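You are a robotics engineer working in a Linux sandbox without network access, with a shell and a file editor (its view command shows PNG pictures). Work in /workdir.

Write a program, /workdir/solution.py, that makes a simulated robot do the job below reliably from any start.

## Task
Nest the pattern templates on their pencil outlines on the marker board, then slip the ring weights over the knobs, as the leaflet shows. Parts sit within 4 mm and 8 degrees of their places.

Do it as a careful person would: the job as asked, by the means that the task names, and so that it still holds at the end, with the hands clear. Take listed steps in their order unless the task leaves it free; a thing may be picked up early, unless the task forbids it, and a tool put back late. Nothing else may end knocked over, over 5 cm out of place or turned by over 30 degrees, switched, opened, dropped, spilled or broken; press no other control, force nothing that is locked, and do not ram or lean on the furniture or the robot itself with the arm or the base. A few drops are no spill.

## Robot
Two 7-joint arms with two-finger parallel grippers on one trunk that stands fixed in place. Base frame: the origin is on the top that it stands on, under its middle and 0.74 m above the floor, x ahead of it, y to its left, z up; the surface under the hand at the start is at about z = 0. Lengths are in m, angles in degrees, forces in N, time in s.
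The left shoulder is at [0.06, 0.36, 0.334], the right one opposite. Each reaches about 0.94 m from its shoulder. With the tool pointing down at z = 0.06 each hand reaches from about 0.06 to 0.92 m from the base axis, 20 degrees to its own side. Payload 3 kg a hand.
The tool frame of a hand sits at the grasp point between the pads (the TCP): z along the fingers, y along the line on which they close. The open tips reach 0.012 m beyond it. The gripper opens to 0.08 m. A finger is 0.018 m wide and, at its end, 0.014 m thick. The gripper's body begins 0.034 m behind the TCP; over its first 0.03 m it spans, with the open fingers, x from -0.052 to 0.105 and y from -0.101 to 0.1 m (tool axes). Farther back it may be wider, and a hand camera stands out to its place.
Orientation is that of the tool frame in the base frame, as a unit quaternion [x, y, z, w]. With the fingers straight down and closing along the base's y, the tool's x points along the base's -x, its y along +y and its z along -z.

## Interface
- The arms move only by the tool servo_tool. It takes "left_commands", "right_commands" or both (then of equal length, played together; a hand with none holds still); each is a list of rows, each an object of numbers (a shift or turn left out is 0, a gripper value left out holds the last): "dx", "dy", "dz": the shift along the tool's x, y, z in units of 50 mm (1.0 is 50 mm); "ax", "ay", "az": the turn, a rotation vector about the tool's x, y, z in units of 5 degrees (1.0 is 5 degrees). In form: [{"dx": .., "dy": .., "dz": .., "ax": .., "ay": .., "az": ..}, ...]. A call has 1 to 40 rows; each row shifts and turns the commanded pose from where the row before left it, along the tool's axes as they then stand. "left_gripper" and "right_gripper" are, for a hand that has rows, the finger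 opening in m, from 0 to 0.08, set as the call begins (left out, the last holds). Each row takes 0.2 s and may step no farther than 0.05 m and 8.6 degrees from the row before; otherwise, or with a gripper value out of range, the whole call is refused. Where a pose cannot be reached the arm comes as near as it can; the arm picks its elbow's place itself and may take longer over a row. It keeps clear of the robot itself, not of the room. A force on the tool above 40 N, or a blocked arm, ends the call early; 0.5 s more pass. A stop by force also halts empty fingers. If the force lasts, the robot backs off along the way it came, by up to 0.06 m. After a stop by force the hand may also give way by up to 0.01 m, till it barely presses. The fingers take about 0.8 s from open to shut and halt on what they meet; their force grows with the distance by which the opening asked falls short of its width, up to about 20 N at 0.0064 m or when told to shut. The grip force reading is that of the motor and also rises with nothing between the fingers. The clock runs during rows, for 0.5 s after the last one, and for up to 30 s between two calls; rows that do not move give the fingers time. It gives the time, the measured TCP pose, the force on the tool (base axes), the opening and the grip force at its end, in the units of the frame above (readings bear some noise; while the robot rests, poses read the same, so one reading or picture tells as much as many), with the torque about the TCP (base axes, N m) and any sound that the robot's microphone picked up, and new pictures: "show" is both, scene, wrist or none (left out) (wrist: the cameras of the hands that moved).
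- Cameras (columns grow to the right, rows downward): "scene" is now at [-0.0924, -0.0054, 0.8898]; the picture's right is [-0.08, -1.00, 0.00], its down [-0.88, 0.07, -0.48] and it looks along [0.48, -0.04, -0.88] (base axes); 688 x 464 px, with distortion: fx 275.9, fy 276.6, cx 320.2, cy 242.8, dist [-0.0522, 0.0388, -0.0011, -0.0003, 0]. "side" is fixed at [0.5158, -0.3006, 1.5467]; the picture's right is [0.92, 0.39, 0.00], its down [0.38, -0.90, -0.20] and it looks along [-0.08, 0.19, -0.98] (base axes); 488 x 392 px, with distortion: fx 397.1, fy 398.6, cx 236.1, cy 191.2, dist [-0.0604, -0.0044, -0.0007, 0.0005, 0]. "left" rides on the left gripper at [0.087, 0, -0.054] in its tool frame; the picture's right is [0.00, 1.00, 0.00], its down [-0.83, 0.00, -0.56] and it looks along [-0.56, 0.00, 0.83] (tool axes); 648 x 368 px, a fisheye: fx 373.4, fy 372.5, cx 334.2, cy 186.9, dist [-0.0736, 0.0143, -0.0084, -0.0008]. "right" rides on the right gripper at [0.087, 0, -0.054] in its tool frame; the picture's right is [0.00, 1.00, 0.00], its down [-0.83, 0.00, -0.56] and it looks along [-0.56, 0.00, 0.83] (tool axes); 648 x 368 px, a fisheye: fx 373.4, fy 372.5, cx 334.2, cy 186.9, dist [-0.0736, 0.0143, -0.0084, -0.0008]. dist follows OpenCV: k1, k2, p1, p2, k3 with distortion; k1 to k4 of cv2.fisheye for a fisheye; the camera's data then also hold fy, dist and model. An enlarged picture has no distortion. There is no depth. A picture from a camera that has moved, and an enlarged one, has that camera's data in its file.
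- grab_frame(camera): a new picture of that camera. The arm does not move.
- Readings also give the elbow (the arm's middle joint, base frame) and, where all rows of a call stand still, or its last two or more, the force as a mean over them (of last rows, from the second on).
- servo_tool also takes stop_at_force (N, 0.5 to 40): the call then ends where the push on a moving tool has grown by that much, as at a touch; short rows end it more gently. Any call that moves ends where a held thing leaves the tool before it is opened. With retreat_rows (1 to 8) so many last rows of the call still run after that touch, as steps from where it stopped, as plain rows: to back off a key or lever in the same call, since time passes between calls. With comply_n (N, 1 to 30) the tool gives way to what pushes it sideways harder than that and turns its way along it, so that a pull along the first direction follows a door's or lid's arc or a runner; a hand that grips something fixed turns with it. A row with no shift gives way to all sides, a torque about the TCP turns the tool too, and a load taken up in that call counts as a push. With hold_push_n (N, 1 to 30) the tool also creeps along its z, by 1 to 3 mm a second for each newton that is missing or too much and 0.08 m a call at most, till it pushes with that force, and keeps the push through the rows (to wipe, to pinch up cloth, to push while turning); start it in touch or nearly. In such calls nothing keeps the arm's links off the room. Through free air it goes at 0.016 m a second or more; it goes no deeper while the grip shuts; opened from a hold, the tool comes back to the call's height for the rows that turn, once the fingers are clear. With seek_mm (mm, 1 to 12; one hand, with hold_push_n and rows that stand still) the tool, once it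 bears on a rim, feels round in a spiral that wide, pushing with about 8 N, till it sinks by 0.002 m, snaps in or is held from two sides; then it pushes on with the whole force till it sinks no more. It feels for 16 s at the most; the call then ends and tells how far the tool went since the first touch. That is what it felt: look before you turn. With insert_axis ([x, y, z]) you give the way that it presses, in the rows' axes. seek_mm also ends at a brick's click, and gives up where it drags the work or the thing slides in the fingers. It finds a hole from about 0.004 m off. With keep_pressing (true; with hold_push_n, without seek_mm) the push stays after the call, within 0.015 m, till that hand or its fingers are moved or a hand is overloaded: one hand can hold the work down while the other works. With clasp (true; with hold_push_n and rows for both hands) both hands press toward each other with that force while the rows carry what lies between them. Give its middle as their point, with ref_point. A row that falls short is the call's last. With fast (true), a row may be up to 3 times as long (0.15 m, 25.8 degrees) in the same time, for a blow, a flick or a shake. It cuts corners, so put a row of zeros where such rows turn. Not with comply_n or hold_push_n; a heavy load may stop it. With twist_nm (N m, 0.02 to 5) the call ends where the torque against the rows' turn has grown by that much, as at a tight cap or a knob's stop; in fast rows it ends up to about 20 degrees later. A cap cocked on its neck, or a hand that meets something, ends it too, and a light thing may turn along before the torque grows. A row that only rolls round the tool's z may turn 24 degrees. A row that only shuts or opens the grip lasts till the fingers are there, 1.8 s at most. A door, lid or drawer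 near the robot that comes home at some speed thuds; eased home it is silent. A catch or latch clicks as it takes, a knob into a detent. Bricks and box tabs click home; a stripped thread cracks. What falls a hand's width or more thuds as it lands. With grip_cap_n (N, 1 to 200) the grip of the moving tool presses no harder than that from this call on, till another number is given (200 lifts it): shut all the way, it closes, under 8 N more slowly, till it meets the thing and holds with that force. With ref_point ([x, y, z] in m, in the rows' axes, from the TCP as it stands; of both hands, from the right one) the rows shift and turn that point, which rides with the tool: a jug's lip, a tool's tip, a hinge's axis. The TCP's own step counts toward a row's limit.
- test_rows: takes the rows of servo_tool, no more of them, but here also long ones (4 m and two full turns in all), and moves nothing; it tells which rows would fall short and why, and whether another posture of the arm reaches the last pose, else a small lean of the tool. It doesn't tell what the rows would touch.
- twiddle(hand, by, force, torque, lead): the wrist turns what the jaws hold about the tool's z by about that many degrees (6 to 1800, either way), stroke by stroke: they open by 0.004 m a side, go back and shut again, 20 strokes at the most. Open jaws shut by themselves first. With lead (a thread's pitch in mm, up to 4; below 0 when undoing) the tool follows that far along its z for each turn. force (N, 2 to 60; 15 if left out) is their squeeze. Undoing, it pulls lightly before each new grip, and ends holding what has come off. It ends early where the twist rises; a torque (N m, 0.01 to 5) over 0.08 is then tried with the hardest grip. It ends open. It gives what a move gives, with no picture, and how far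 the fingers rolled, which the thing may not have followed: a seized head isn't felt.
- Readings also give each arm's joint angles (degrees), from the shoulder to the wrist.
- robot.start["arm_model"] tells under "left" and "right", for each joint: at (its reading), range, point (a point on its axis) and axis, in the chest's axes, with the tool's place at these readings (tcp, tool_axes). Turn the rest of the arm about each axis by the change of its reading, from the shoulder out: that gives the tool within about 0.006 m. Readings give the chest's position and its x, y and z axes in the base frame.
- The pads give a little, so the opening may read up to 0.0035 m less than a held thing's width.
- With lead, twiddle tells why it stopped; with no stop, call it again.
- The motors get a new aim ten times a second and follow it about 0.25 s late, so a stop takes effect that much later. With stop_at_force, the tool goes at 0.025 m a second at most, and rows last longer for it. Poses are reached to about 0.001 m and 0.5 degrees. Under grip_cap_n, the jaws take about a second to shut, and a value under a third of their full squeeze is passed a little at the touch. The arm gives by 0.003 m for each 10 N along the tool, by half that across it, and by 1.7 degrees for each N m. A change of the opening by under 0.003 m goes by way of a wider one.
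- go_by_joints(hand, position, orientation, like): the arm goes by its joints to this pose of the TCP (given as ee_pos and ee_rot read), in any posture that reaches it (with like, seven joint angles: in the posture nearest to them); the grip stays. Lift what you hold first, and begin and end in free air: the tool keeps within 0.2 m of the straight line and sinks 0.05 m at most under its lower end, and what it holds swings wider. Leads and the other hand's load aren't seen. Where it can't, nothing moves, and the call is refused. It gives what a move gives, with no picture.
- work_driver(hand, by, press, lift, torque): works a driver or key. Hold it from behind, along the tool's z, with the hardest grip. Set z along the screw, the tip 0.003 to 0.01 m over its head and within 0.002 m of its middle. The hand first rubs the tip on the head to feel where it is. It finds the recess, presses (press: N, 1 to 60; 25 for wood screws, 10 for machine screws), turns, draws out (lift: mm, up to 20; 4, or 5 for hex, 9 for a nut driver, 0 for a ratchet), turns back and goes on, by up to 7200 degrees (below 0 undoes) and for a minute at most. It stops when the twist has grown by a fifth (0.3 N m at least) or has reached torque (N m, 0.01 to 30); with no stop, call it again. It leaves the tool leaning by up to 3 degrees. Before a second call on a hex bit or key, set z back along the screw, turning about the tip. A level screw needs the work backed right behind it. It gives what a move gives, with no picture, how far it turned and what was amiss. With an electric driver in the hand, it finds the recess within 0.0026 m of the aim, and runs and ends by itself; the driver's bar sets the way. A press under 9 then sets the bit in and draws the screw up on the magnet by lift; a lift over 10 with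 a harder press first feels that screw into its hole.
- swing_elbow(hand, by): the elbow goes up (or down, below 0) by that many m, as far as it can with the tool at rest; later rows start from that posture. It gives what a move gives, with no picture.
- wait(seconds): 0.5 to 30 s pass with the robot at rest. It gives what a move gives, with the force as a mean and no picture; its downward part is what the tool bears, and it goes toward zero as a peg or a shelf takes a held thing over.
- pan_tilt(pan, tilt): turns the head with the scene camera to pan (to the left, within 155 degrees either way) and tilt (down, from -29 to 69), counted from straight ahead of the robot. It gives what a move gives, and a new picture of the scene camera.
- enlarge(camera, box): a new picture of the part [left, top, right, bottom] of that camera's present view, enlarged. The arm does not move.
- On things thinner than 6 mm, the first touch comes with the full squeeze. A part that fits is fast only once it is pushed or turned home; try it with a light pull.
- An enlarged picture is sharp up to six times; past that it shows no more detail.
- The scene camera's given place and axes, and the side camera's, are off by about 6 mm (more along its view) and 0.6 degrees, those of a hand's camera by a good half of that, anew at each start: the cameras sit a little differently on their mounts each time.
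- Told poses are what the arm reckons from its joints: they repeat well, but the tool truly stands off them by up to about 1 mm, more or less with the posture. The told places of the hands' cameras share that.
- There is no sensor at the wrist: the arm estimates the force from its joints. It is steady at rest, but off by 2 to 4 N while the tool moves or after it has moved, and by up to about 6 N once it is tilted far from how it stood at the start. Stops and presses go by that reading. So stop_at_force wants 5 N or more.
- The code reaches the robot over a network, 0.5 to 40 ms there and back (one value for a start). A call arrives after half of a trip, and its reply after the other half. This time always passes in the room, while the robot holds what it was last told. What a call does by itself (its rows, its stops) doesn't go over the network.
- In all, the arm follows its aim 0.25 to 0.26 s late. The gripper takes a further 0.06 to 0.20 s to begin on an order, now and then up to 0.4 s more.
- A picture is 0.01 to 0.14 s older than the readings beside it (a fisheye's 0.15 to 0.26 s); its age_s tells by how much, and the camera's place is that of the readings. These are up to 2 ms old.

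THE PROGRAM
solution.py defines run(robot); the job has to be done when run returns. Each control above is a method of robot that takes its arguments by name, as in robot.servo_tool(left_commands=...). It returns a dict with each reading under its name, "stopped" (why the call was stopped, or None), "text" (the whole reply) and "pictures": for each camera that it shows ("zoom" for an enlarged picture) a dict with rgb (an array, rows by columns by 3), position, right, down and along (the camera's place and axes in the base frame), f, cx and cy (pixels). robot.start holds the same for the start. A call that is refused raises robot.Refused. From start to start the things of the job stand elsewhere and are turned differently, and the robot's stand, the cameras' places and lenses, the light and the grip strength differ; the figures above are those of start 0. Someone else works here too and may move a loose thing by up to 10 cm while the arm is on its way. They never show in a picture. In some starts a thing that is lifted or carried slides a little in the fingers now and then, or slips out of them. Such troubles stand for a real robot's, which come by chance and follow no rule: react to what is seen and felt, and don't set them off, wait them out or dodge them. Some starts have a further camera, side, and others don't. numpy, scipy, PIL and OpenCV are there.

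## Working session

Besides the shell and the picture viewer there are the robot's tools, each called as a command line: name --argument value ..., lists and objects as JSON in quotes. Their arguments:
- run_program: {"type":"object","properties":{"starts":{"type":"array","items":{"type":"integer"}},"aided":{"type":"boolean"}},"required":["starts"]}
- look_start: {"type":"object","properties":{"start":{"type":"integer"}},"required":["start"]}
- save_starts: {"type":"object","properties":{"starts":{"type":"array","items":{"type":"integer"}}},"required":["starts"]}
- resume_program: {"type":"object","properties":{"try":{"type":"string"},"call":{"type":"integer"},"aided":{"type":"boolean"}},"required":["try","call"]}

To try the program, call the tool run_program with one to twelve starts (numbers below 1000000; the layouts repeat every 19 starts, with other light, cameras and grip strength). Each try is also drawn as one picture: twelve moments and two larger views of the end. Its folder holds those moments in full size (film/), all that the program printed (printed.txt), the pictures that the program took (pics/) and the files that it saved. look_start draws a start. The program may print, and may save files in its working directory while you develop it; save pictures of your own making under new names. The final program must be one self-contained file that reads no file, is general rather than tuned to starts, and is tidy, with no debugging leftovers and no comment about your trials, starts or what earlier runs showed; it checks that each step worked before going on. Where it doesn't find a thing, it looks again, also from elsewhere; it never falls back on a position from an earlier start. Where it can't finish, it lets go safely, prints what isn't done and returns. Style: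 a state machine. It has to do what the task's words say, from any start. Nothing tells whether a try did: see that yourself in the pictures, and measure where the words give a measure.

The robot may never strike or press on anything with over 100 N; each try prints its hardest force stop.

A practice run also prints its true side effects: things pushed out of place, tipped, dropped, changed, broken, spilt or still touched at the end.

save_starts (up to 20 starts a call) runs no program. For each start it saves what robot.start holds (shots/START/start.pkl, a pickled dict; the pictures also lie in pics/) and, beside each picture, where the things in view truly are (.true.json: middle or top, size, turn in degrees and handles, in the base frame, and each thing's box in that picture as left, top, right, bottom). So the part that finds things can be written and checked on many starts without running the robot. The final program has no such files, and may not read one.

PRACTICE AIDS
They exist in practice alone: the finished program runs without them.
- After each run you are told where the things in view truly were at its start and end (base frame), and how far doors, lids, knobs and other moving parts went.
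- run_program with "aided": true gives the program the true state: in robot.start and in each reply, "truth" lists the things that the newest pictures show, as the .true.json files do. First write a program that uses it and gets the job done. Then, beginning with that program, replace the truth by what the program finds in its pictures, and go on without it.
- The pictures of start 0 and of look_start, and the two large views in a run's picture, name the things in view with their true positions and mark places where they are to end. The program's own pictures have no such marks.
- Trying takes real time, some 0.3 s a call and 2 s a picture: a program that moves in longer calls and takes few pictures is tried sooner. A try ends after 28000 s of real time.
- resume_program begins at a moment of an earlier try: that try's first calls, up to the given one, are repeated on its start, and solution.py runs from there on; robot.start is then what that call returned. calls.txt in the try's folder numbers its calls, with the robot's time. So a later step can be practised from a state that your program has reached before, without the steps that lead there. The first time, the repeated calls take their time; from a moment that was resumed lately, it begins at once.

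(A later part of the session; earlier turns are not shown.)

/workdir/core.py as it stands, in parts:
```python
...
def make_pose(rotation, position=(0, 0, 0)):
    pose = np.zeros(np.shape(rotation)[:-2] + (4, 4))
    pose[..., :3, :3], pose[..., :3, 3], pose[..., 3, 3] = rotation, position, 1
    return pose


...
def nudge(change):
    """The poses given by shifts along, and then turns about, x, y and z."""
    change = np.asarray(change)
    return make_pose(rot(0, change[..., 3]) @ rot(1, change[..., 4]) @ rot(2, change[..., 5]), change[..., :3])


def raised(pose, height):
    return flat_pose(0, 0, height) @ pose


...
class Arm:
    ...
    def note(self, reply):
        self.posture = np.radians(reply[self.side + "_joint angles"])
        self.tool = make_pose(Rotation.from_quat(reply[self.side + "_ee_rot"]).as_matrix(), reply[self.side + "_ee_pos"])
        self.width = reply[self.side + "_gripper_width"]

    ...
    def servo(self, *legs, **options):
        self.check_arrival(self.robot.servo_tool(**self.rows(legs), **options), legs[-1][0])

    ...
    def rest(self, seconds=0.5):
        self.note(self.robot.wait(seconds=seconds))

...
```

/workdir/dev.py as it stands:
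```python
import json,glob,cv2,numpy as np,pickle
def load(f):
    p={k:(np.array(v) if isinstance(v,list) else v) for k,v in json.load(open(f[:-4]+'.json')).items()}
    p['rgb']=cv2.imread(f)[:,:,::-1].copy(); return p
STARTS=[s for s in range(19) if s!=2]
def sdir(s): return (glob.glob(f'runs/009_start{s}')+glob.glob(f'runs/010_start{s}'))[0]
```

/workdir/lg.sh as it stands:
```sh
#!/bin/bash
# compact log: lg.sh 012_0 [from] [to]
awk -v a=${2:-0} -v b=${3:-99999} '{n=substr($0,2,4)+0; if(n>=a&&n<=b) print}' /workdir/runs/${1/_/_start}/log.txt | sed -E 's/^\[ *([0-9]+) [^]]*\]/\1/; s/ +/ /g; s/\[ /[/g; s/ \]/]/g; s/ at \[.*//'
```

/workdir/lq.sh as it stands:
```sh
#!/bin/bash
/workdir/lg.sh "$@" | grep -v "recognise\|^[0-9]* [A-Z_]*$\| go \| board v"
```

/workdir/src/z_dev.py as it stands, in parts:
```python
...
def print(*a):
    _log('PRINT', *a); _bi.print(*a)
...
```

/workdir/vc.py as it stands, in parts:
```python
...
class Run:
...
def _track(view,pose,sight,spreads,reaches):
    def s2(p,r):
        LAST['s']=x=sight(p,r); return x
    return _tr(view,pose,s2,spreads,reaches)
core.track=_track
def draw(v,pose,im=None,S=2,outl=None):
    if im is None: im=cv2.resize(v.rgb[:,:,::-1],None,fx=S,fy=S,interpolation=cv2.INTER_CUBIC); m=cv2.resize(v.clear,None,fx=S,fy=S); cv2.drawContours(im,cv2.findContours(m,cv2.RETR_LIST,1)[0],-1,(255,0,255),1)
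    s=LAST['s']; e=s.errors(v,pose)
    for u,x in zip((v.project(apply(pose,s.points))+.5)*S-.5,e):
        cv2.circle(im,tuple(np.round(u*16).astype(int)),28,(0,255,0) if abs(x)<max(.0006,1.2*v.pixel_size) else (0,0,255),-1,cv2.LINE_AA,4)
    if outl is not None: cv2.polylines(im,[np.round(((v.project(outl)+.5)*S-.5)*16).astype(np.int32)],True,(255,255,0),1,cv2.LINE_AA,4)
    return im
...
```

View /workdir/runs/015_start1/film.png

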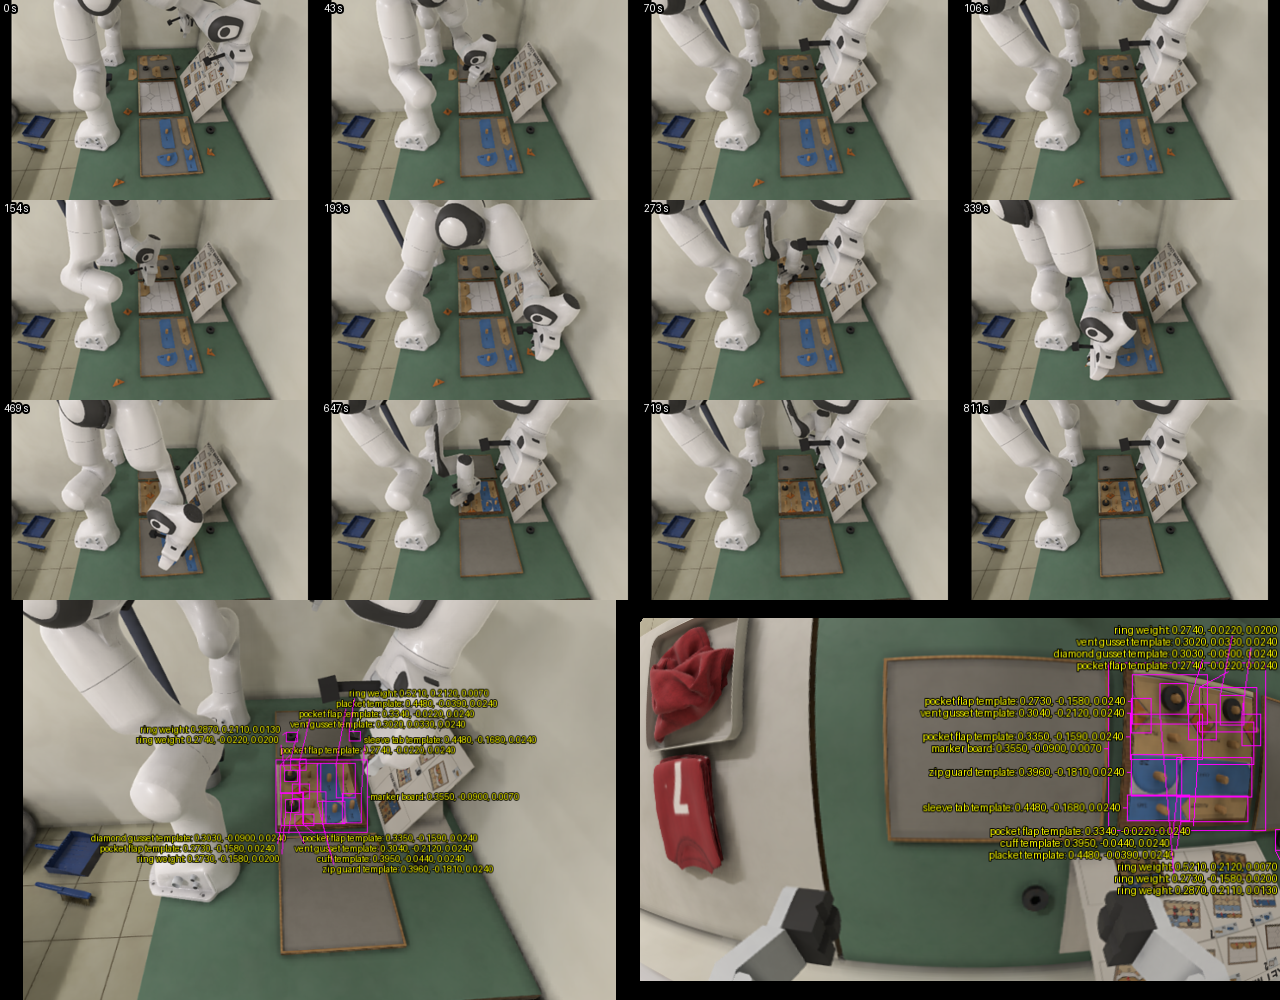

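```bash
cd /workdir && cat > tcmd.py <<'E'
from vc import *
R=Run(sys.argv[1]); a,b=int(sys.argv[2]),int(sys.argv[3]); cmd={}
def T(r,s): return make_pose(Rotation.from_quat(r[s+'_ee_rot']).as_matrix(),r[s+'_ee_pos'])
for n,(name,k,r) in enumerate(R.ok,1):
    if name=='go_by_joints': s=k['hand']; cmd[s]=make_pose(Rotation.from_quat(k['orientation']).as_matrix(),k['position'])
    elif name=='servo_tool':
        s='left' if 'left_commands' in k else 'right'
        if s not in cmd: cmd[s]=T(R.start,s)
        for row in k[s+'_commands']:
            g=lambda x:row.get(x,0)
            cmd[s]=cmd[s]@make_pose(Rotation.from_rotvec(np.radians([g('ax'),g('ay'),g('az')])*5).as_matrix(),np.array([g('dx'),g('dy'),g('dz')])*.05)
    elif name!='wait': continue
    if a<=n<=b:
        m=T(r,s); print(n,name[:5],round(r['t'],1),'cmd',cmd[s][:3,3]*1000,'meas',m[:3,3]*1000,'err',(m-cmd[s])[:3,3]*1000,np.degrees(Rotation.from_matrix(m[:3,:3]@cmd[s][:3,:3].T).as_rotvec()),r[s+'_force'],'STOP' if r['stopped'] else '')
        if r['stopped'] and n<a+5: print(r['text'])
E
python3 tcmd.py 015_1 93 116;  python3 tcmd.py 015_1 382 396
```

```text
93 go_by 124.0 cmd [276.58 -20.44  73.3 ] meas [276.9 -20.9  73.5] err [ 0.32 -0.46  0.2 ] [-0.18 -0.23  0.02] [0.2, -0.8, -0.4] 
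94 wait 125.0 cmd [276.58 -20.44  73.3 ] meas [276.9 -20.5  73.4] err [ 0.32 -0.06  0.1 ] [-0.18 -0.23  0.02] [0.3, -1.0, -0.3] 
96 servo 128.8 cmd [275.59 -21.33  27.06] meas [276.  -21.1  29.4] err [0.41 0.23 2.34] [-0.16 -0.1  -0.14] [-0.7, -2.3, 0.5] STOP
t: 128.8
left_ee_pos: [0.3795, 0.2896, 0.4389]
left_ee_rot: [0.0, 0.983, 0.001, -0.182]
left_force: [0.7, -0.1, -1.4]
left_moment: [-0.05, 0.09, -0.1]
left_gripper_width: 0.08
left_grip_force: 0.1
left_joint angles: [4.4, -28.0, 4.5, 128.3, 5.0, 100.4, 8.0]
left_elbow: [-0.016, 0.3588, 0.652]
right_ee_pos: [0.276, -0.0211, 0.0294]
right_ee_rot: [-0.08, 0.991, -0.008, -0.106]
right_force: [-0.7, -2.3, 0.5]
right_moment: [0.12, 0.0, 0.06]
right_gripper_width: 0.0131
right_grip_force: 26.2
right_joint angles: [61.0, 19.7, -3.0, 147.1, 26.5, 23.5, 23.5]
right_elbow: [0.153, -0.2009, 0.6041]
right joints allow a turn about the tool's z of: [110.0, -300.0]
chest position: [0.0001, 0.0001, 0.334]
chest axes: [[1.0, 0.0, 0.0], [0.0, 1.0, 0.0], [0.0, 0.0, 1.0]]
stopped in row 14 (right hand): the force on the tool changed by as much as was asked; the commanded pose now lies on the row's line, as far along as the tool got
97 wait 129.8 cmd [275.59 -21.33  27.06] meas [276.  -21.   29.4] err [0.41 0.33 2.34] [-0.16 -0.1  -0.14] [-0.5, -1.9, 0.3] 
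99 servo 130.9 cmd [275.6  -21.25  32.06] meas [275.7 -20.9  33.9] err [0.1  0.35 1.84] [-0.16  0.02 -0.02] [0.4, -1.8, -1.2] 
100 servo 132.9 cmd [271.61 -21.89  24.08] meas [271.8 -22.   29.4] err [ 0.19 -0.11  5.32] [0.13 0.19 0.  ] [-0.4, -1.3, 0.2] STOP
101 wait 133.9 cmd [271.61 -21.89  24.08] meas [271.8 -22.   29.4] err [ 0.19 -0.11  5.32] [0.13 0.19 0.  ] [-0.4, -1.1, 0.0] 
103 servo 135.0 cmd [271.6  -21.88  29.08] meas [271.6 -21.7  34. ] err [0.   0.18 4.92] [ 0.25  0.2  -0.01] [0.5, 0.3, -1.2] 
104 servo 137.1 cmd [272.72 -20.94  20.58] meas [273.6 -20.8  29.6] err [0.88 0.14 9.02] [0.17 0.16 0.17] [-0.4, 0.0, 0.8] STOP
105 wait 138.1 cmd [272.72 -20.94  20.58] meas [273.5 -20.8  29.6] err [0.78 0.14 9.02] [0.18 0.05 0.17] [-0.4, 0.3, 0.6] 
107 servo 139.1 cmd [272.6  -20.92  25.57] meas [273.1 -20.4  33.9] err [0.5  0.52 8.33] [0.06 0.15 0.18] [-0.6, -0.2, -1.4] 
108 servo 141.1 cmd [270.77 -21.72  16.32] meas [271.4 -21.5  29.3] err [ 0.63  0.22 12.98] [-0.05 -0.01 -0.22] [-1.4, -1.0, 0.3] STOP
109 wait 142.1 cmd [270.77 -21.72  16.32] meas [271.4 -21.4  29.3] err [ 0.63  0.32 12.98] [-0.06  0.1  -0.22] [-1.5, -0.8, 0.4] 
111 servo 143.1 cmd [270.77 -21.63  21.32] meas [271.3 -21.5  33.9] err [ 0.53  0.13 12.58] [-0.05 -0.01 -0.22] [0.1, -0.1, -0.3] 
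112 servo 145.1 cmd [272.15 -21.8   11.95] meas [272.7 -21.3  29.2] err [ 0.55  0.5  17.25] [ 0.04 -0.15 -0.16] [-0.5, 0.1, -0.1] STOP
113 wait 146.1 cmd [272.15 -21.8   11.95] meas [272.7 -21.3  29.2] err [ 0.55  0.5  17.25] [ 0.04 -0.15 -0.16] [-0.3, 0.0, -0.4] 
115 servo 147.7 cmd [272.15 -21.8   11.95] meas [272.8 -21.3  29.2] err [ 0.65  0.5  17.25] [ 0.04 -0.15 -0.16] [-0.2, 0.1, -0.9] 
116 servo 149.0 cmd [272.36 -21.77  56.15] meas [272.6 -22.   73.5] err [ 0.24 -0.23 17.35] [ 0.04 -0.15 -0.16] [-0.3, -1.4, 0.7] 
382 wait 535.1 cmd [ 446.62 -168.93   74.1 ] meas [ 446.4 -169.5   73.9] err [-0.22 -0.57 -0.2 ] [ 0.1  -0.13  0.02] [1.6, -0.6, -0.5] 
384 servo 538.7 cmd [ 447.84 -168.23   27.77] meas [ 448.6 -169.2   30.1] err [ 0.76 -0.97  2.33] [ 0.   -0.01  0.02] [-2.1, -0.8, 4.6] 
385 wait 539.7 cmd [ 447.84 -168.23   27.77] meas [ 448.8 -169.1   30.1] err [ 0.96 -0.87  2.33] [ 0.   -0.01  0.02] [-1.6, -0.4, 4.8] 
387 servo 541.9 cmd [ 448.8 -169.1   35.1] meas [ 448.8 -169.4   34.9] err [-0.  -0.3 -0.2] [0.02 0.11 0.  ] [0.8, -0.1, -0.8] 
388 servo 544.1 cmd [ 447.24 -167.45   26.95] meas [ 447.8 -167.5   30.2] err [ 0.56 -0.05  3.25] [0.25 0.11 0.01] [-0.2, 0.0, 1.5] STOP
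389 wait 545.1 cmd [ 447.24 -167.45   26.95] meas [ 447.8 -167.5   30.2] err [ 0.56 -0.05  3.25] [0.25 0.11 0.01] [0.1, 0.1, 1.3] 
391 servo 546.3 cmd [ 447.23 -167.43   31.95] meas [ 447.5 -167.9   34.6] err [ 0.27 -0.47  2.65] [0.16 0.24 0.02] [-0.8, 0.5, -1.1] 
392 servo 548.3 cmd [ 447.25 -168.37   22.82] meas [ 448.3 -168.6   30. ] err [ 1.05 -0.23  7.18] [0.5  0.05 0.28] [-1.0, -0.4, -0.3] STOP
393 wait 549.3 cmd [ 447.25 -168.37   22.82] meas [ 448.4 -168.5   30.4] err [ 1.15 -0.13  7.58] [0.15 0.11 0.21] [-1.6, -1.3, 0.1] 
395 servo 550.9 cmd [ 447.25 -168.37   22.82] meas [ 447.2 -168.3   30.5] err [-0.05  0.07  7.68] [0.15 0.11 0.21] [-0.4, -1.4, -1.2] 
396 servo 552.2 cmd [ 446.12 -167.68   67.51] meas [ 446.5 -167.9   74.9] err [ 0.38 -0.22  7.39] [-0.04 -0.08 -0.14] [0.3, -0.4, -1.0] 
```

```bash
cd /workdir && ./lg.sh 015_1 20 100 | grep "board\|CAL"; cat > /tmp/exp.py <<'E'
def run(robot):
    class A(Arm):
        def __init__(s, robot, side):
            s.robot, s.side = robot, side; s.note(robot.start); s.commanded = s.tool
    np.set_printoptions(precision=2, suppress=True)
    arm = A(robot, "right"); base = raised(arm.tool, -0.035); rnd = np.random.default_rng(1)
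    err = lambda want: np.r_[(arm.tool - want)[:3, 3] * 1000, np.degrees(Rotation.from_matrix(arm.tool[:3, :3] @ want[:3, :3].T).as_rotvec())]
    for gain in (1.0, 0.6, 1.0, 0.6, 1.0, 0.6):
        want = base @ nudge(np.r_[rnd.normal(0, 0.0015, 2), 0, 0, 0, rnd.normal(0, 0.01)])
        arm.servo((raised(want, 0.01), 0.005), (want, 0.002)); print(gain, err(want))
        for i in range(4):
            e = err(want) * gain
            c = arm.commanded.copy(); c[:3, 3] -= e[:3] / 1000; c[:3, :3] = Rotation.from_rotvec(-np.radians(e[3:])).as_matrix() @ c[:3, :3]
            arm.servo((c, 0.002)); a = err(want); arm.rest(); print('    ', a, err(want))
E
cat core.py /tmp/exp.py > solution.py
```

```text
22 board v22 sup 0.95 d [2.01 6.29 -2.67] [-0.21 0.06 -0.15]
22 CAL [355.1 -89.85 0.] [-0. 0. -90.41] err 0.07 mount [1.85 1.29 -1.94] [-0.04 -0.17 0.36] [0.04 0.04]
22 CALIBRATE
27 board v27 sup 0.94 d [2.11 -3.64 2.21] [-0.03 0.25 0.52]
30 board v30 sup 0.99 d [-3.22 -4.07 0.86] [0.14 0.11 0.55]
33 board v33 sup 0.96 d [3.67 2.64 0.78] [-0.27 0.07 0.53]
36 board v36 sup 0.95 d [-3.38 3.87 0.96] [-0.1 -0.08 0.55]
36 CAL [354.97 -89.36 0.] [-0. 0. -90.49] err 0.06 mount [1.17 3.87 3.3] [-0.06 -0.3 0.55] [-0.03 -0.06]
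44 board v44 sup 0.28 d [2.82 3.24 -0.58] [-0.02 0.03 -0.46]
44 board v44 sup 1.00 d [-2.79 -3.24 -0.4] [0.08 0.04 -0.46]
44 board [358.73 -89.5 0.] [0. 0. -90.46] leaflet [522. -107. 0.] [0. 0. 0.] table [742. 528.] 2
95 board v95 sup 0.62 d [1.43 -1.56 -1.13] [-0.32 0.01 -0.38]
98 board v98 sup 1.00 d [0.12 -1.6 -0.33] [0.09 -0.07 0.28]
```

resume_program --try "015_start1" --call 94

```text
start 1: the program ran to its end; ended at 180 s after 54 calls; force stops 0; side effects: template flap is still touched; picture: runs/016_start1/film.png
truly, at the start (base frame, m): marker board middle [0.355, -0.09, 0.007], turned -90.0 degrees; pocket flap template middle [0.275, 0.322, 0.021], turned -90.0 degrees; pocket flap template middle [0.194, 0.155, 0.015], turned 89.0 degrees; diamond gusset template middle [0.167, -0.208, 0.015], turned 9.0 degrees; vent gusset template middle [0.135, -0.605, 0.015], turned -70.0 degrees; vent gusset template middle [0.555, -0.496, 0.015], turned 27.0 degrees; pocket flap template middle [0.393, 0.357, 0.021], turned -175.0 degrees; pocket flap template middle [0.362, 0.168, 0.021], turned -90.0 degrees; cuff template middle [0.368, -0.372, 0.021], turned -90.0 degrees; zip guard template middle [0.358, -0.522, 0.021], turned -170.0 degrees; placket template middle [0.457, -0.368, 0.021], turned -90.0 degrees; sleeve tab template middle [0.457, -0.522, 0.021], turned -90.0 degrees; ring weight middle [0.435, 0.207, 0.013], turned -159.0 degrees; ring weight middle [0.521, 0.212, 0.007], turned 158.0 degrees; ring weight middle [0.641, 0.276, 0.007], turned -58.0 degrees; ring weight middle [0.287, 0.211, 0.013], turned -117.0 degrees
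truly, at the end (base frame, m): marker board middle [0.355, -0.09, 0.007], turned -90.0 degrees; pocket flap template middle [0.275, 0.322, 0.021], turned -90.0 degrees; pocket flap template middle [0.276, -0.021, 0.034], turned 90.0 degrees; diamond gusset template middle [0.167, -0.208, 0.015], turned 9.0 degrees; vent gusset template middle [0.135, -0.605, 0.015], turned -70.0 degrees; vent gusset template middle [0.555, -0.496, 0.015], turned 27.0 degrees; pocket flap template middle [0.393, 0.357, 0.021], turned -175.0 degrees; pocket flap template middle [0.362, 0.168, 0.021], turned -90.0 degrees; cuff template middle [0.368, -0.372, 0.021], turned -90.0 degrees; zip guard template middle [0.358, -0.522, 0.021], turned -170.0 degrees; placket template middle [0.457, -0.368, 0.021], turned -90.0 degrees; sleeve tab template middle [0.457, -0.522, 0.021], turned -90.0 degrees; ring weight middle [0.435, 0.207, 0.013], turned -159.0 degrees; ring weight middle [0.521, 0.212, 0.007], turned 158.0 degrees; ring weight middle [0.641, 0.276, 0.007], turned -58.0 degrees; ring weight middle [0.287, 0.211, 0.013], turned -117.0 degrees
1.0 [-0.79  0.47  0.1   0.04  0.01  0.19]
     [-0.19 -0.13  0.1   0.11  0.   -0.29] [-0.29 -0.13 -0.1   0.11  0.   -0.29]
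     [ 0.71 -0.03 -0.3   0.05  0.01  0.3 ] [ 0.71 -0.03 -0.3   0.04  0.01  0.19]
     [-0.49 -0.03  0.7   0.11  0.   -0.29] [-0.39 -0.13  0.6   0.11  0.   -0.29]
     [-0.29 -0.23 -0.5   0.05  0.01  0.3 ] [-0.29 -0.13 -0.4   0.04  0.01  0.19]
0.6 [-1.16  0.44  0.5   0.12  0.13 -0.1 ]
     [-0.36  0.14  0.5   0.12  0.   -0.23] [-0.36  0.14  0.5   0.13  0.02 -0.1 ]
     [-0.16  0.44 -0.6   0.13  0.02 -0.1 ] [-0.26  0.44 -0.5   0.13  0.02 -0.1 ]
     [-0.36 -0.56  0.2   0.11  0.13 -0.22] [-0.36 -0.56  0.1   0.12  0.13 -0.1 ]
     [ 0.74 -0.56  0.1   0.06  0.01  0.36] [ 0.74 -0.56  0.1   0.06  0.01  0.36]
1.0 [-1.33  0.11  0.16  0.05  0.01  0.32]
     [ 0.17  0.11  0.06  0.11  0.   -0.27] [ 0.17  0.11  0.06  0.12  0.01 -0.15]
     [ 0.17  0.11  0.06  0.12  0.01 -0.15] [ 0.17  0.11  0.06  0.12  0.01 -0.15]
     [ 0.17  0.11  0.06  0.12  0.01 -0.15] [ 0.17  0.11  0.06  0.12  0.01 -0.15]
     [-0.83 -0.39 -0.14 -0.21  0.1   0.11] [-0.73 -0.29  0.06 -0.21  0.1   0.11]
0.6 [-2.07 -0.07  0.41  0.16  0.13  0.18]
     [-0.27  0.13  0.61  0.16  0.13  0.18] [-0.37  0.13  0.61  0.16  0.13  0.18]
     [-0.37  0.13  0.51  0.22  0.13 -0.3 ] [-0.37  0.13  0.51  0.22  0.13 -0.3 ]
     [ 0.03  0.53 -0.29 -0.24  0.09 -0.36] [ 0.03  0.43 -0.29 -0.36  0.08 -0.35]
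     [ 0.13  0.23 -0.39  0.16  0.02  0.18] [ 0.03  0.33 -0.39  0.16  0.02  0.18]
1.0 [-1.11 -0.04  0.52  0.18  0.24 -0.07]
     [-0.01 -0.14  0.72  0.18  0.24 -0.07] [-0.11 -0.14  0.72  0.18  0.24 -0.07]
     [-0.51 -0.14 -0.48  0.11 -0.22  0.06] [-0.41 -0.14 -0.48  0.11 -0.22  0.06]
     [-0.51 -0.04 -0.58 -0.35 -0.26 -0.01] [-0.41 -0.04 -0.58 -0.35 -0.26 -0.01]
     [ 0.59  0.46  0.32  0.06  0.23 -0.06] [0.49 0.56 0.42 0.07 0.23 0.06]
0.6 [-1.12 -0.01  0.82  0.1   0.23  0.16]
     [-1.12  0.09  1.02  0.1   0.23  0.16] [-1.12 -0.01  1.02  0.1   0.23  0.16]
     [-0.62  0.09  0.22  0.07  0.   -0.29] [-0.52  0.19  0.32  0.07  0.   -0.29]
     [ 0.68  0.09  0.22  0.07  0.   -0.29] [ 0.58  0.09  0.22  0.07  0.   -0.29]
     [-0.72  0.29  0.02  0.13  0.01  0.28] [-0.62  0.19  0.12  0.13  0.01  0.28]
```

```bash
cd /workdir && python3 vc.py 015_1 163 439 442 461 468 489 518 545 548 | cut -c1-60
```

```text
163 part 0.69 12 13 [302.87  36.92   9.37   0.12   0.51  89.
439 part 0.83 19 23 [273.78 -20.62  55.4    0.09  -0.23 -30.
439 board 0.96 135 141 [355.37 -90.37  -0.04  -0.02  -0.02 -
442 part 0.72 21 29 [274.31 -21.46  12.78   0.04  -0.17 -30.
442 board 0.93 157 162 [355.28 -90.22   0.12  -0.06   0.03 -
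461 part 0.68 20 28 [ 273.57 -157.84   13.03   -0.01    0.12
468 part 0.69 12 12 [619.86 237.95  53.68   0.1    0.13  -9.
489 part 0.57 13 23 [ 274.02 -157.03   55.75    0.19    0.08
518 part 0.68 20 28 [ 273.71 -157.53   12.94    0.03    0.15
545 part 0.76 14 17 [ 272.46 -157.56   55.57    0.05    0.19
545 board 0.97 179 184 [355.75 -90.61  -0.13   0.02   0.04 -
548 part 0.46 13 28 [ 272.89 -158.47   12.94    0.06    0.14
```

View /tmp/a.png

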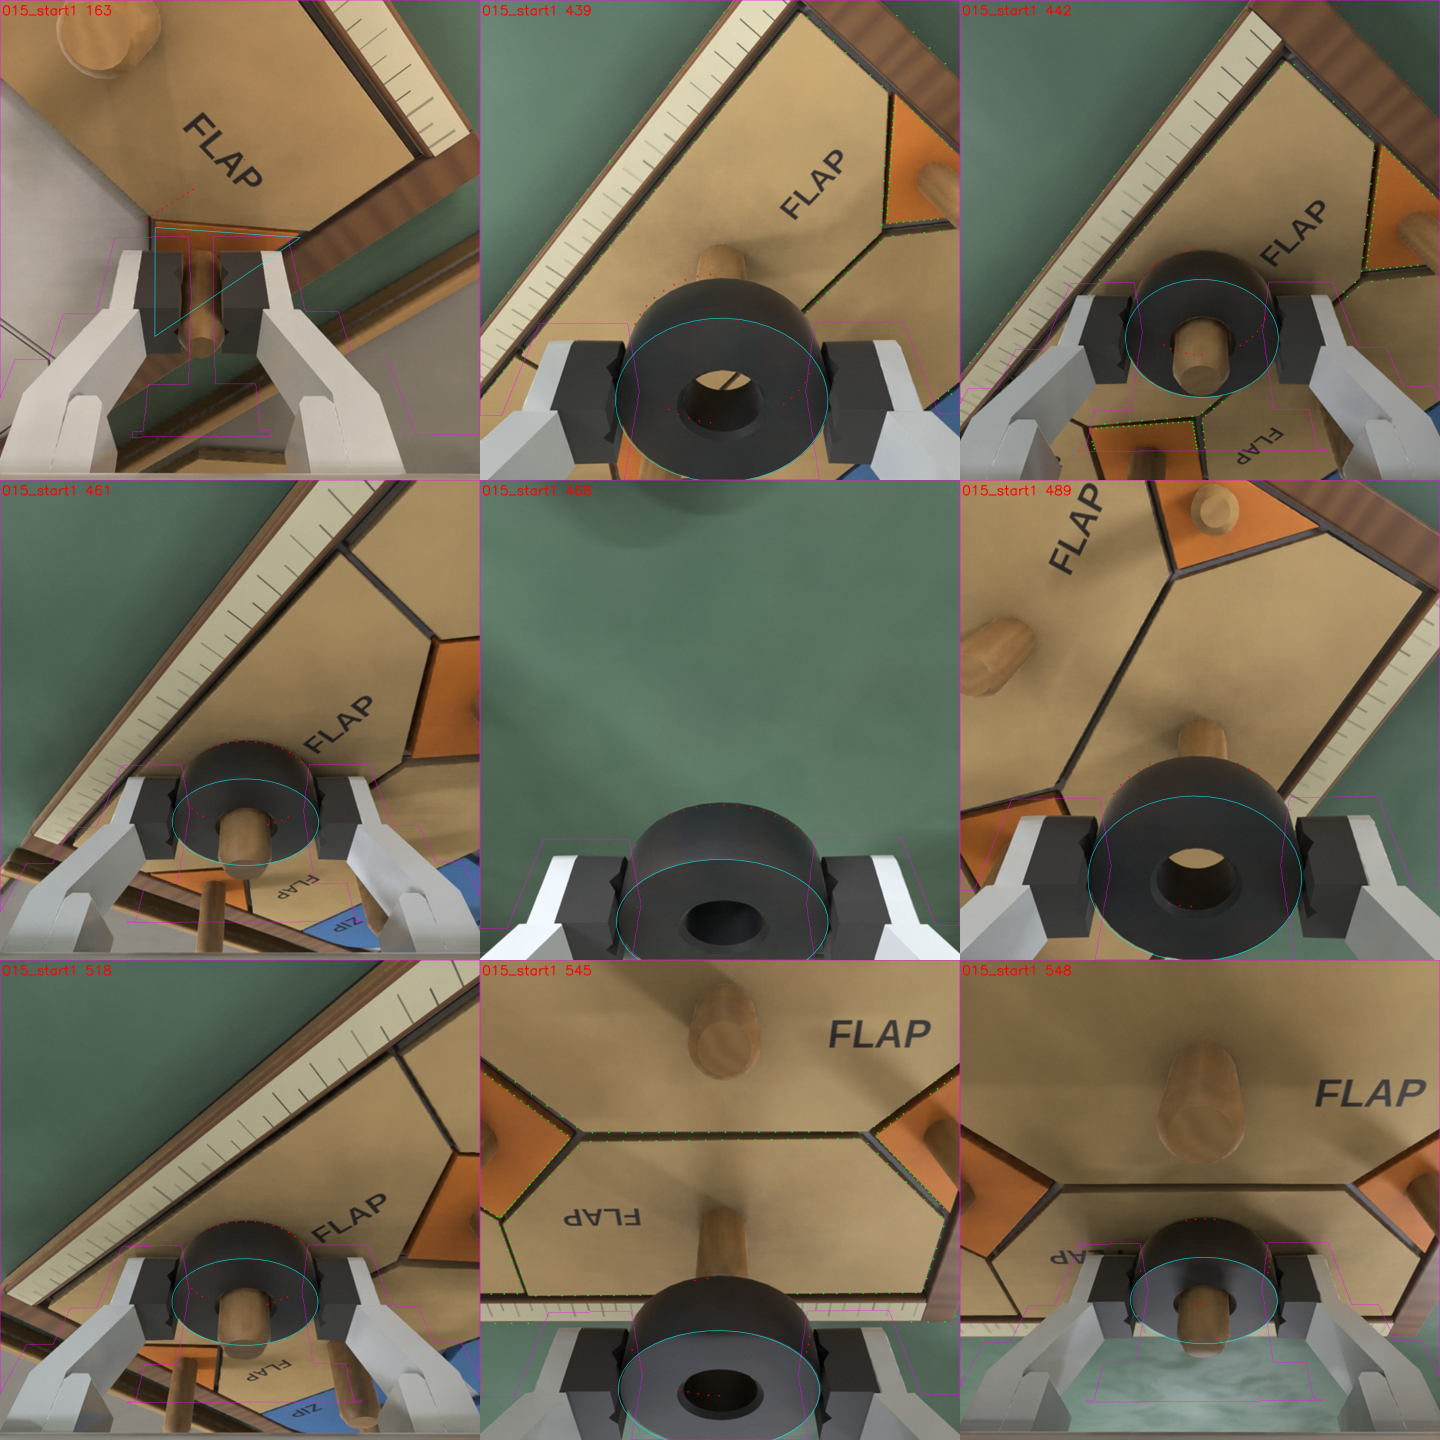

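```bash
cd /workdir && ./lq.sh 015_3 | grep -n "PRINT\|PLAN" | cut -c1-150 | tail -16; ./lq.sh 015_8 | tail -22 | cut -c1-150;  ./lq.sh 015_7 | grep "LOOSE\|board\|flap" | head -8| cut -c1-220
```

```text
60:161 PLAN diamond gusset right cost 2.33 lean 32 from [263.99 -394.35 6.] to [292.01 -91.22] slot [-0. -2. -10. 168. 0. 45. 1.]
68:178 PLAN pocket flap right cost 1.54 lean 22 from [362.79 323.01 6.] to [322.69 -23.32] slot [63. 48. 3. 93. -24. 19. -144.]
81:205 PLAN pocket flap left cost 2.84 lean 32 from [276.06 323.8 6.] to [319.62 -159.81] slot [-9. -1. 24. 167. -12. 45. -6.]
91:228 PLAN zip guard right cost 1.13 lean 0 from [312.46 -646.19 -0.] to [381.61 -183.69] slot [-49. 8. 0. 159. 0. 13. 11.]
99:247 PLAN cuff right cost 1.03 lean 22 from [369.06 -372.21 6.] to [384.56 -46.04] slot [2. 5. -2. 158. -11. 39. -9.]
115:276 PLAN sleeve tab right cost 2.35 lean 22 from [653.77 -443.92 0.] to [433.07 -171.99] slot [-39. 34. 29. 125. 13. 13. 111.]
150:324 PLAN sleeve tab right cost 0.41 lean 12 from [579.45 -575.8 0.] to [433.8 -172.93] slot [-25. 31. 3. 115. 0. 47. 7.]
157:343 PLAN placket right cost 0.44 lean 12 from [457.96 -369.09 6.] to [436.27 -41.33] slot [-0. 12. -1. 148. -0. 32. -1.]
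176:364 PLAN ring weight left cost 0.38 lean 12 from [436.86 150.52 6.] to [262.05 -21.81] slot [37. 16. -7. 142. -0. 34. -10.]
186:383 PLAN ring weight left cost 0.48 lean 12 from [556. 176.05 -0.] to [258.05 -159.44] slot [21. 23. -0. 138. -0. 6. -180.]
192:397 PRINT SET_DOWN: the ring weight has shifted in the fingers
209:412 PLAN ring weight left cost 0.42 lean 12 from [590.28 228.04 0.] to [259.32 -158.2] slot [12. 29. 1. 118. 0. 44. 4.]
212:420 PRINT GRASP: the left arm did not finish its move (stopped in row 7 (left hand): the held thing left the tool; the commanded pose is now the m
213:429 PRINT SURVEY: the marker board is not in view
214:435 PRINT SURVEY: the marker board is not in view
215:435 PRINT Not done: ring weight (step 7), ring weight (step 7), ring weight (step 7), ring weight (step 7)
162 servo_tool stopped in row 14 (right hand): the force on the tool changed by as much as was asked; the commanded pose now lies on the row's line, a
164 load v164 sup 0.81 d [0.02 -0.04 -0.] [-0. -0. -0.12]
164 LOAD vs goal [-0.41 0.7 0.16] [-0.06 0.33 0.06] misfit 0.83 w 9.2 F 2.6
168 load v168 sup 0.81 d [0.02 -0.05 -0.] [-0. -0. 0.06]
168 LOAD vs goal [0.73 -0.55 0.] [0.03 -0.38 -0.3] misfit 1.05 w 9.2 F 7.2
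172 load v172 sup 0.81 d [0.08 -0.14 -0.] [-0. -0. 0.17]
172 LOAD vs goal [0.24 -0.15 -0.19] [0.06 -0.06 0.36] misfit 0.41 w 9.2 F 7.6
176 SEAT vent gusset [0.95] [0. -0.04 0.] [0. 0. 0.52] misfit 0.24
176 PLAN diamond gusset left cost 1.03 lean 12 from [178.09 -195.24 0.] to [310.75 -87.56] slot [53. 30. 23. 123. 2. 29. 88.]
183 measure v183 diamond gusset [1.0] d [-3.15 -1.45 -0.] [-0. 0. -0.01]
190 load v190 sup 1.00 d [0.43 0.22 0.04] [0.01 -0. -0.3]
190 LOAD vs goal [1.97 -0.2 44.43] [-0. 0.28 -0.05] misfit 2.00 w 13.2 F 1.7
193 load v193 sup 1.00 d [0.13 0.09 0.02] [0. 0. -1.85]
193 LOAD vs goal [-0.03 -0.49 0.34] [0.01 0.16 -1.85] misfit 1.36 w 13.2 F 6.7
197 load v197 sup 0.85 d [-0.03 0.02 0.] [0. 0. 0.07]
197 LOAD vs goal [0.42 0.21 0.35] [-0.11 -0.14 0.12] misfit 0.52 w 13.2 F 6.2
201 SEAT diamond gusset [1.0] False
201 PRINT RELEASE: the diamond gusset does not sit in its place
211 PRINT SURVEY: the board's outlines are not clear
219 PRINT SURVEY: the board's outlines are not clear
227 PRINT SURVEY: the board's outlines are not clear
227 PRINT Not done: diamond gusset (step 3), pocket flap (step 4), pocket flap (step 4), zip guard (step 5), cuff (step 5), sleeve tab (step 6), plack
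10 board [336.14 169.48 0.] [0. 0. -91.73] leaflet [482. 163. 0.] [0. 0. 0.] table [694. 776.] 2
44 board [341.45 166.11 0.] [0. 0. -91.34] leaflet [486. 160. 0.] [0. 0. 1.] table [698. 776.] 2
48 measure v48 pocket flap [1.0, 0.47] d [0.05 0.88 3.] [-0. 0. 0.51]
50 measure v50 pocket flap [1.0, 0.47] d [0.78 0.78 3.] [0. -0. 0.53]
52 measure v52 pocket flap [1.0, 0.47] d [-1.73 -2.58 -3.] [-0. 0. -2.]
54 measure v54 pocket flap [1.0, 0.47] d [-0.79 0.19 3.] [-0. 0. -0.5]
88 LOOSE 17 ['cuff', 'diam', 'plac', 'plac', 'pock', 'pock', 'pock', 'pock', 'ring', 'ring', 'ring', 'ring', 'ring', 'slee', 'vent', 'vent', 'zip ']
88 PRINT CHOOSE: no grip for the pocket flap is clear
```

```bash
cd /workdir && ./lq.sh 015_3 280 322 | cut -c1-120; ./lq.sh 015_3 388 421 | cut -c1-120; ./lg.sh 015_7 | grep -i "placket" | head -5 | cut -c1-200;  ./lg.sh 015_8 200 212 | grep board; sed -i 's/^def draw(v,pose,im=None,S=2,outl=None):/def draw(v,pose,im=None,S=2,outl=None):\n    pose=LAST["p"]/; s/    return _tr(view,pose,s2,spreads,reaches)/    r=_tr(view,pose,s2,spreads,reaches); LAST["p"]=r[0]; return r/' vc.py
```

```text
281 measure v281 sleeve tab [0.99, 0.68] d [2.63 -0.71 -0.] [-0. -0. -0.04]
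289 load v289 sup 0.71 d [-0.04 -0.03 -0.03] [-0.01 0.01 -0.4]
289 LOAD vs goal [0.2 -1.59 44.49] [0.4 0.06 -0.94] misfit 2.50 w 12.9 F 0.1
290 servo_tool stopped in row 14 (right hand): the force on the tool changed by as much as was asked; the commanded pose
292 load v292 sup 0.98 d [-0.07 -0.13 -0.03] [-0.01 0.03 0.13]
292 LOAD vs goal [-0.09 0.49 0.86] [0.08 -0.03 0.55] misfit 1.07 w 12.9 F 0.9
294 servo_tool stopped in row 7 (right hand): the force on the tool changed by as much as was asked; the commanded pose 
296 load v296 sup 0.90 d [-0.07 -0.14 -0.02] [0. 0.03 0.02]
296 LOAD vs goal [-0.06 -0.86 0.76] [0.08 -0.04 0.06] misfit 0.92 w 12.9 F 0.6
298 servo_tool stopped in row 7 (right hand): the force on the tool changed by as much as was asked; the commanded pose 
300 load v300 sup 0.98 d [-0.09 0.13 -0.04] [-0. 0.02 -0.06]
300 LOAD vs goal [-0.6 1.44 0.91] [-0.27 0.23 0.02] misfit 1.58 w 12.9 F 1.6
301 arrival [0.74 -0.66 0.62] [-0.11 -0.01 -0.02]
302 servo_tool stopped in row 7 (right hand): the force on the tool changed by as much as was asked; the commanded pose 
304 load v304 sup 0.88 d [-0.07 -0.02 -0.02] [0.01 0.02 -0.05]
304 LOAD vs goal [0.31 -1.51 0.95] [0.12 0.02 0.08] misfit 1.63 w 12.9 F 1.1
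306 servo_tool stopped in row 6 (right hand): the force on the tool changed by as much as was asked; the commanded pose 
308 load v308 sup 0.97 d [-0.07 0.06 -0.03] [-0.01 0.02 -0.08]
308 LOAD vs goal [0.06 1.1 0.8] [0.1 -0.03 -0.53] misfit 1.67 w 12.9 F 0.0
309 arrival [0.8 0.83 0.11] [-0. 0. -0.]
316 load v316 sup 1.00 d [-0.08 -0.02 -0.02] [-0.01 0.03 -0.11]
316 LOAD vs goal [-0.14 -0.64 52.62] [-0.13 0.2 0.05] misfit 0.72 w 12.9 F 0.3
317 servo_tool stopped in row 19 (right hand): the force on the tool changed by as much as was asked; the commanded pose
319 arrival [0.99 -0.45 1.05] [0.06 -0.15 0.01]
321 arrival [0.24 1. 0.22] [0.3 -0.02 0.35]
390 arrival [-0.79 0.46 0.44] [0. 0. -0.]
394 load v394 sup 0.70 d [0.41 -0.15 -0.06] [-0. -0.01 0.]
394 LOAD vs goal [-1.04 -0.98 42.88] [0.01 -0.16 0.24] misfit 1.54 w 40.6 F -2.5
397 load v397 sup 0.61 d [-0.04 0. -0.02] [-0.01 -0.02 0.]
397 PRINT SET_DOWN: the ring weight has shifted in the fingers
404 load v404 sup 1.00 d [-0.06 0.03 -0.] [-0. -0. 0.]
404 LOAD vs goal [-0.61 -0.71 53.04] [-0.09 -0.03 -0.2] misfit 1.00 w 40.6 F -2.0
405 servo_tool stopped in row 19 (left hand): the force on the tool changed by as much as was asked; the commanded pose 
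407 arrival [0.12 -1.45 0.13] [-0. 0. 0.]
412 SEAT pocket flap [1.0] [0.07 0.18 0.] [0. -0. 0.12] misfit 0.33
412 SEAT pocket flap [1.0] [-0.16 -0.01 0.] [0. 0. -0.02] misfit 0.17
412 SEAT vent gusset [0.96] [-0.05 0.9 0.] [0. -0. 0.61] misfit 1.04
412 SEAT vent gusset [0.98] [-0.25 0.4 0.] [-0. -0. -0.3] misfit 0.55
412 SEAT diamond gusset [1.0] [0.09 0.08 0.] [0. 0. 0.29] misfit 0.24
412 SEAT pocket flap [0.95] [-0.13 0.14 0.] [0. 0. 0.06] misfit 0.26
412 SEAT pocket flap [1.0] [0.13 0.29 0.] [0. -0. 0.18] misfit 0.52
412 SEAT zip guard [0.99] [-0.26 -0.15 -0.] [-0. -0. 0.37] misfit 0.51
412 SEAT cuff [1.0] [-0.62 -0.06 0.] [0. 0. -0.21] misfit 0.81
412 SEAT sleeve tab [0.96] [-0.01 0.23 0.] [0. -0. 0.03] misfit 0.26
412 SEAT placket [1.0] [0.04 0.27 0.] [0. 0. -0.2] misfit 0.57
412 SEAT ring weight [0.6] [0.83 -0.48 -0.] [0. 0. -0.] misfit 0.95
412 PLAN ring weight left cost 0.42 lean 12 from [590.28 228.04 0.] to [259.32 -158.2] slot [12. 29. 1. 118. 0. 44. 4.]
417 measure v417 ring weight [1.0] d [-0.19 -0.73 -0.] [0. 0. -0.]
420 servo_tool stopped in row 7 (left hand): the held thing left the tool; the commanded pose is now the measured one []
420 PRINT GRASP: the left arm did not finish its move (stopped in row 7 (left hand): the held thing left the tool; the c
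56 recognise v56 tan [298.5 322.5] 0.62 ('placket', '[294. 322.5 3.] [0. 0. 180.]')
56 measure v56 placket [0.51, 0.46] d [3.64 2.11 -4.24] [-4.48 19.86 8.23]
58 recognise v58 tan [451. 302.5] 0.40 ('placket', '[386.5 322. 3.] [0. 0. 180.]')
76 recognise v76 tan [406. -147.5] 1.00 ('placket', '[407.5 -117.5 3.] [0. 0. -90.]')
76 measure v76 placket [1.0, 0.76] d [0.65 -0.68 3.] [0. 0. 0.12]
201 board v201 sup 0.85 d [-0.06 -0.02 -0.05] [0.04 0. 0.05]
211 board v211 sup 0.20 d [-14.69 3.74 -28.59] [-0.05 0.07 -0.96]
211 board v211 sup 0.23 d [15.71 -6.18 -29.9] [0.26 -0.25 -0.62]
211 PRINT SURVEY: the board's outlines are not clear
```

```bash
cd /workdir && python3 vc.py 015_8 193 197 201 015_7 56 015_3 412 428 | cut -c1-100 | head -9; python3 tcmd.py 015_8 190 201 | cut -c1-170 | grep "^[0-9]"; python3 tcmd.py 015_3 416 421 | grep "^[0-9]\|left_gripper\|left_grip"; grep -a "CAL " runs/015_start7/log.txt | cut -c25-
```

```text
193 part 1.0 26 26 [309.27 -87.64   9.05   0.01   0.12  -0.9 ]
193 board 1.0 109 109 [361.29 -86.3   -0.05   0.04   0.   -89.05]
197 part 0.85 26 26 [309.85 -86.85   9.06  -0.1   -0.19   1.05]
197 board 1.0 110 110 [361.43 -86.22  -0.05   0.05   0.01 -89.07]
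201 board 0.85 205 216 [361.35 -86.18  -0.05   0.04   0.   -89.02]
201 part 1.0 67 67 [309.12 -86.49   8.72   0.    -0.04   3.93]
56 seek 0.71 50 68 [ 290.36  320.39   -1.24   -4.48   19.86 -171.77]
412 board 0.95 1001 1018 [343.32 -91.54   0.09  -0.16  -0.11 -91.27]
412 part 1.0 79 79 [262.2  -21.14   9.     0.16   0.11  88.86]
191 servo 273.5 cmd [309.13 -87.33  27.37] meas [308.8 -87.7  29.1] err [-0.33 -0.37  1.73] [-0.03  0.07 -0.02] [-2.6, -0.4, 6.6] 
192 wait 274.5 cmd [309.13 -87.33  27.37] meas [308.9 -87.9  29.1] err [-0.23 -0.57  1.73] [-0.14  0.05 -0.01] [-2.9, -0.1, 6.7] 
194 servo 276.0 cmd [308.9 -87.9  34.1] meas [309.1 -87.8  34.2] err [0.2 0.1 0.1] [-0.  0. -0.] [-1.7, -2.2, -0.5] 
195 servo 278.1 cmd [309.08 -86.85  27.03] meas [309.4 -87.   29.1] err [ 0.32 -0.15  2.07] [-0.13  0.02  0.02] [-1.0, -0.4, 6.3] 
196 wait 279.1 cmd [309.08 -86.85  27.03] meas [309.4 -87.1  29.1] err [ 0.32 -0.25  2.07] [-0.24 -0.    0.03] [-1.0, -1.0, 6.2] 
198 servo 281.4 cmd [309.08 -86.85  27.03] meas [309.5 -87.   29.1] err [ 0.42 -0.15  2.07] [-0.21 -0.11  0.04] [0.4, -1.5, 0.8] 
199 servo 282.9 cmd [309.5 -87.   73.3] meas [309.3 -86.8  73. ] err [-0.2  0.2 -0.3] [ 0.  0. -0.] [0.1, -1.4, 0.5] 
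200 wait 283.9 cmd [309.5 -87.   73.3] meas [309.7 -86.8  73. ] err [ 0.2  0.2 -0.3] [ 0.  0. -0.] [-0.1, -1.5, 0.4] 
416 wait 612.8 cmd [590.28 228.04  68.15] meas [590.4 227.8  68.1] err [ 0.12 -0.24 -0.05] [-0.02 -0.02 -0.03] [-1.3, -0.1, -0.6] 
418 servo 615.6 cmd [590.21 227.29  15.15] meas [590.4 227.1  14.7] err [ 0.19 -0.19 -0.45] [-0.02 -0.02 -0.03] [-1.8, 0.3, -1.0] 
419 servo 616.9 cmd [590.21 227.29  15.15] meas [590.3 227.2  14.7] err [ 0.09 -0.09 -0.45] [-0.02 -0.02 -0.03] [-2.2, 0.2, -1.2] 
420 servo 619.8 cmd [590.3 227.2  67.7] meas [590.2 227.5  67.4] err [-0.1  0.3 -0.3] [-0. -0.  0.] [-0.8, 0.3, -1.6] STOP
left_gripper_width: 0.0
left_grip_force: 24.3
421 wait 621.3 cmd [590.3 227.2  67.7] meas [590.3 227.5  67.5] err [ 0.   0.3 -0.2] [-0. -0.  0.] [-0.8, 0.4, -1.5] 
     CAL [336.7  165.74   0.  ] [  0.    0.  -91.3] err 0.07 mount [-4.    1.41 -1.97] [-0.04  0.16 -0.38] [0.16 0.12]
     CAL [336.62 165.5   -0.  ] [ -0.    -0.   -91.78] err 0.06 mount [ 0.37 -1.21 -3.26] [ 0.17 -0.04  0.16] [-0.05 -0.08]Traceback (most recent call last):
  File "/workdir/vc.py", line 62, in <module>
    if im is None: im=cv2.resize(R.pic(n)['rgb'][:,:,::-1],None,fx=2,fy=2)
                                 ~~~~~^^^
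  File "/workdir/vc.py", line 18, in pic
    def pic(s,n): return load(s.files[n])
                              ~~~~~~~^^^
KeyError: 428
```

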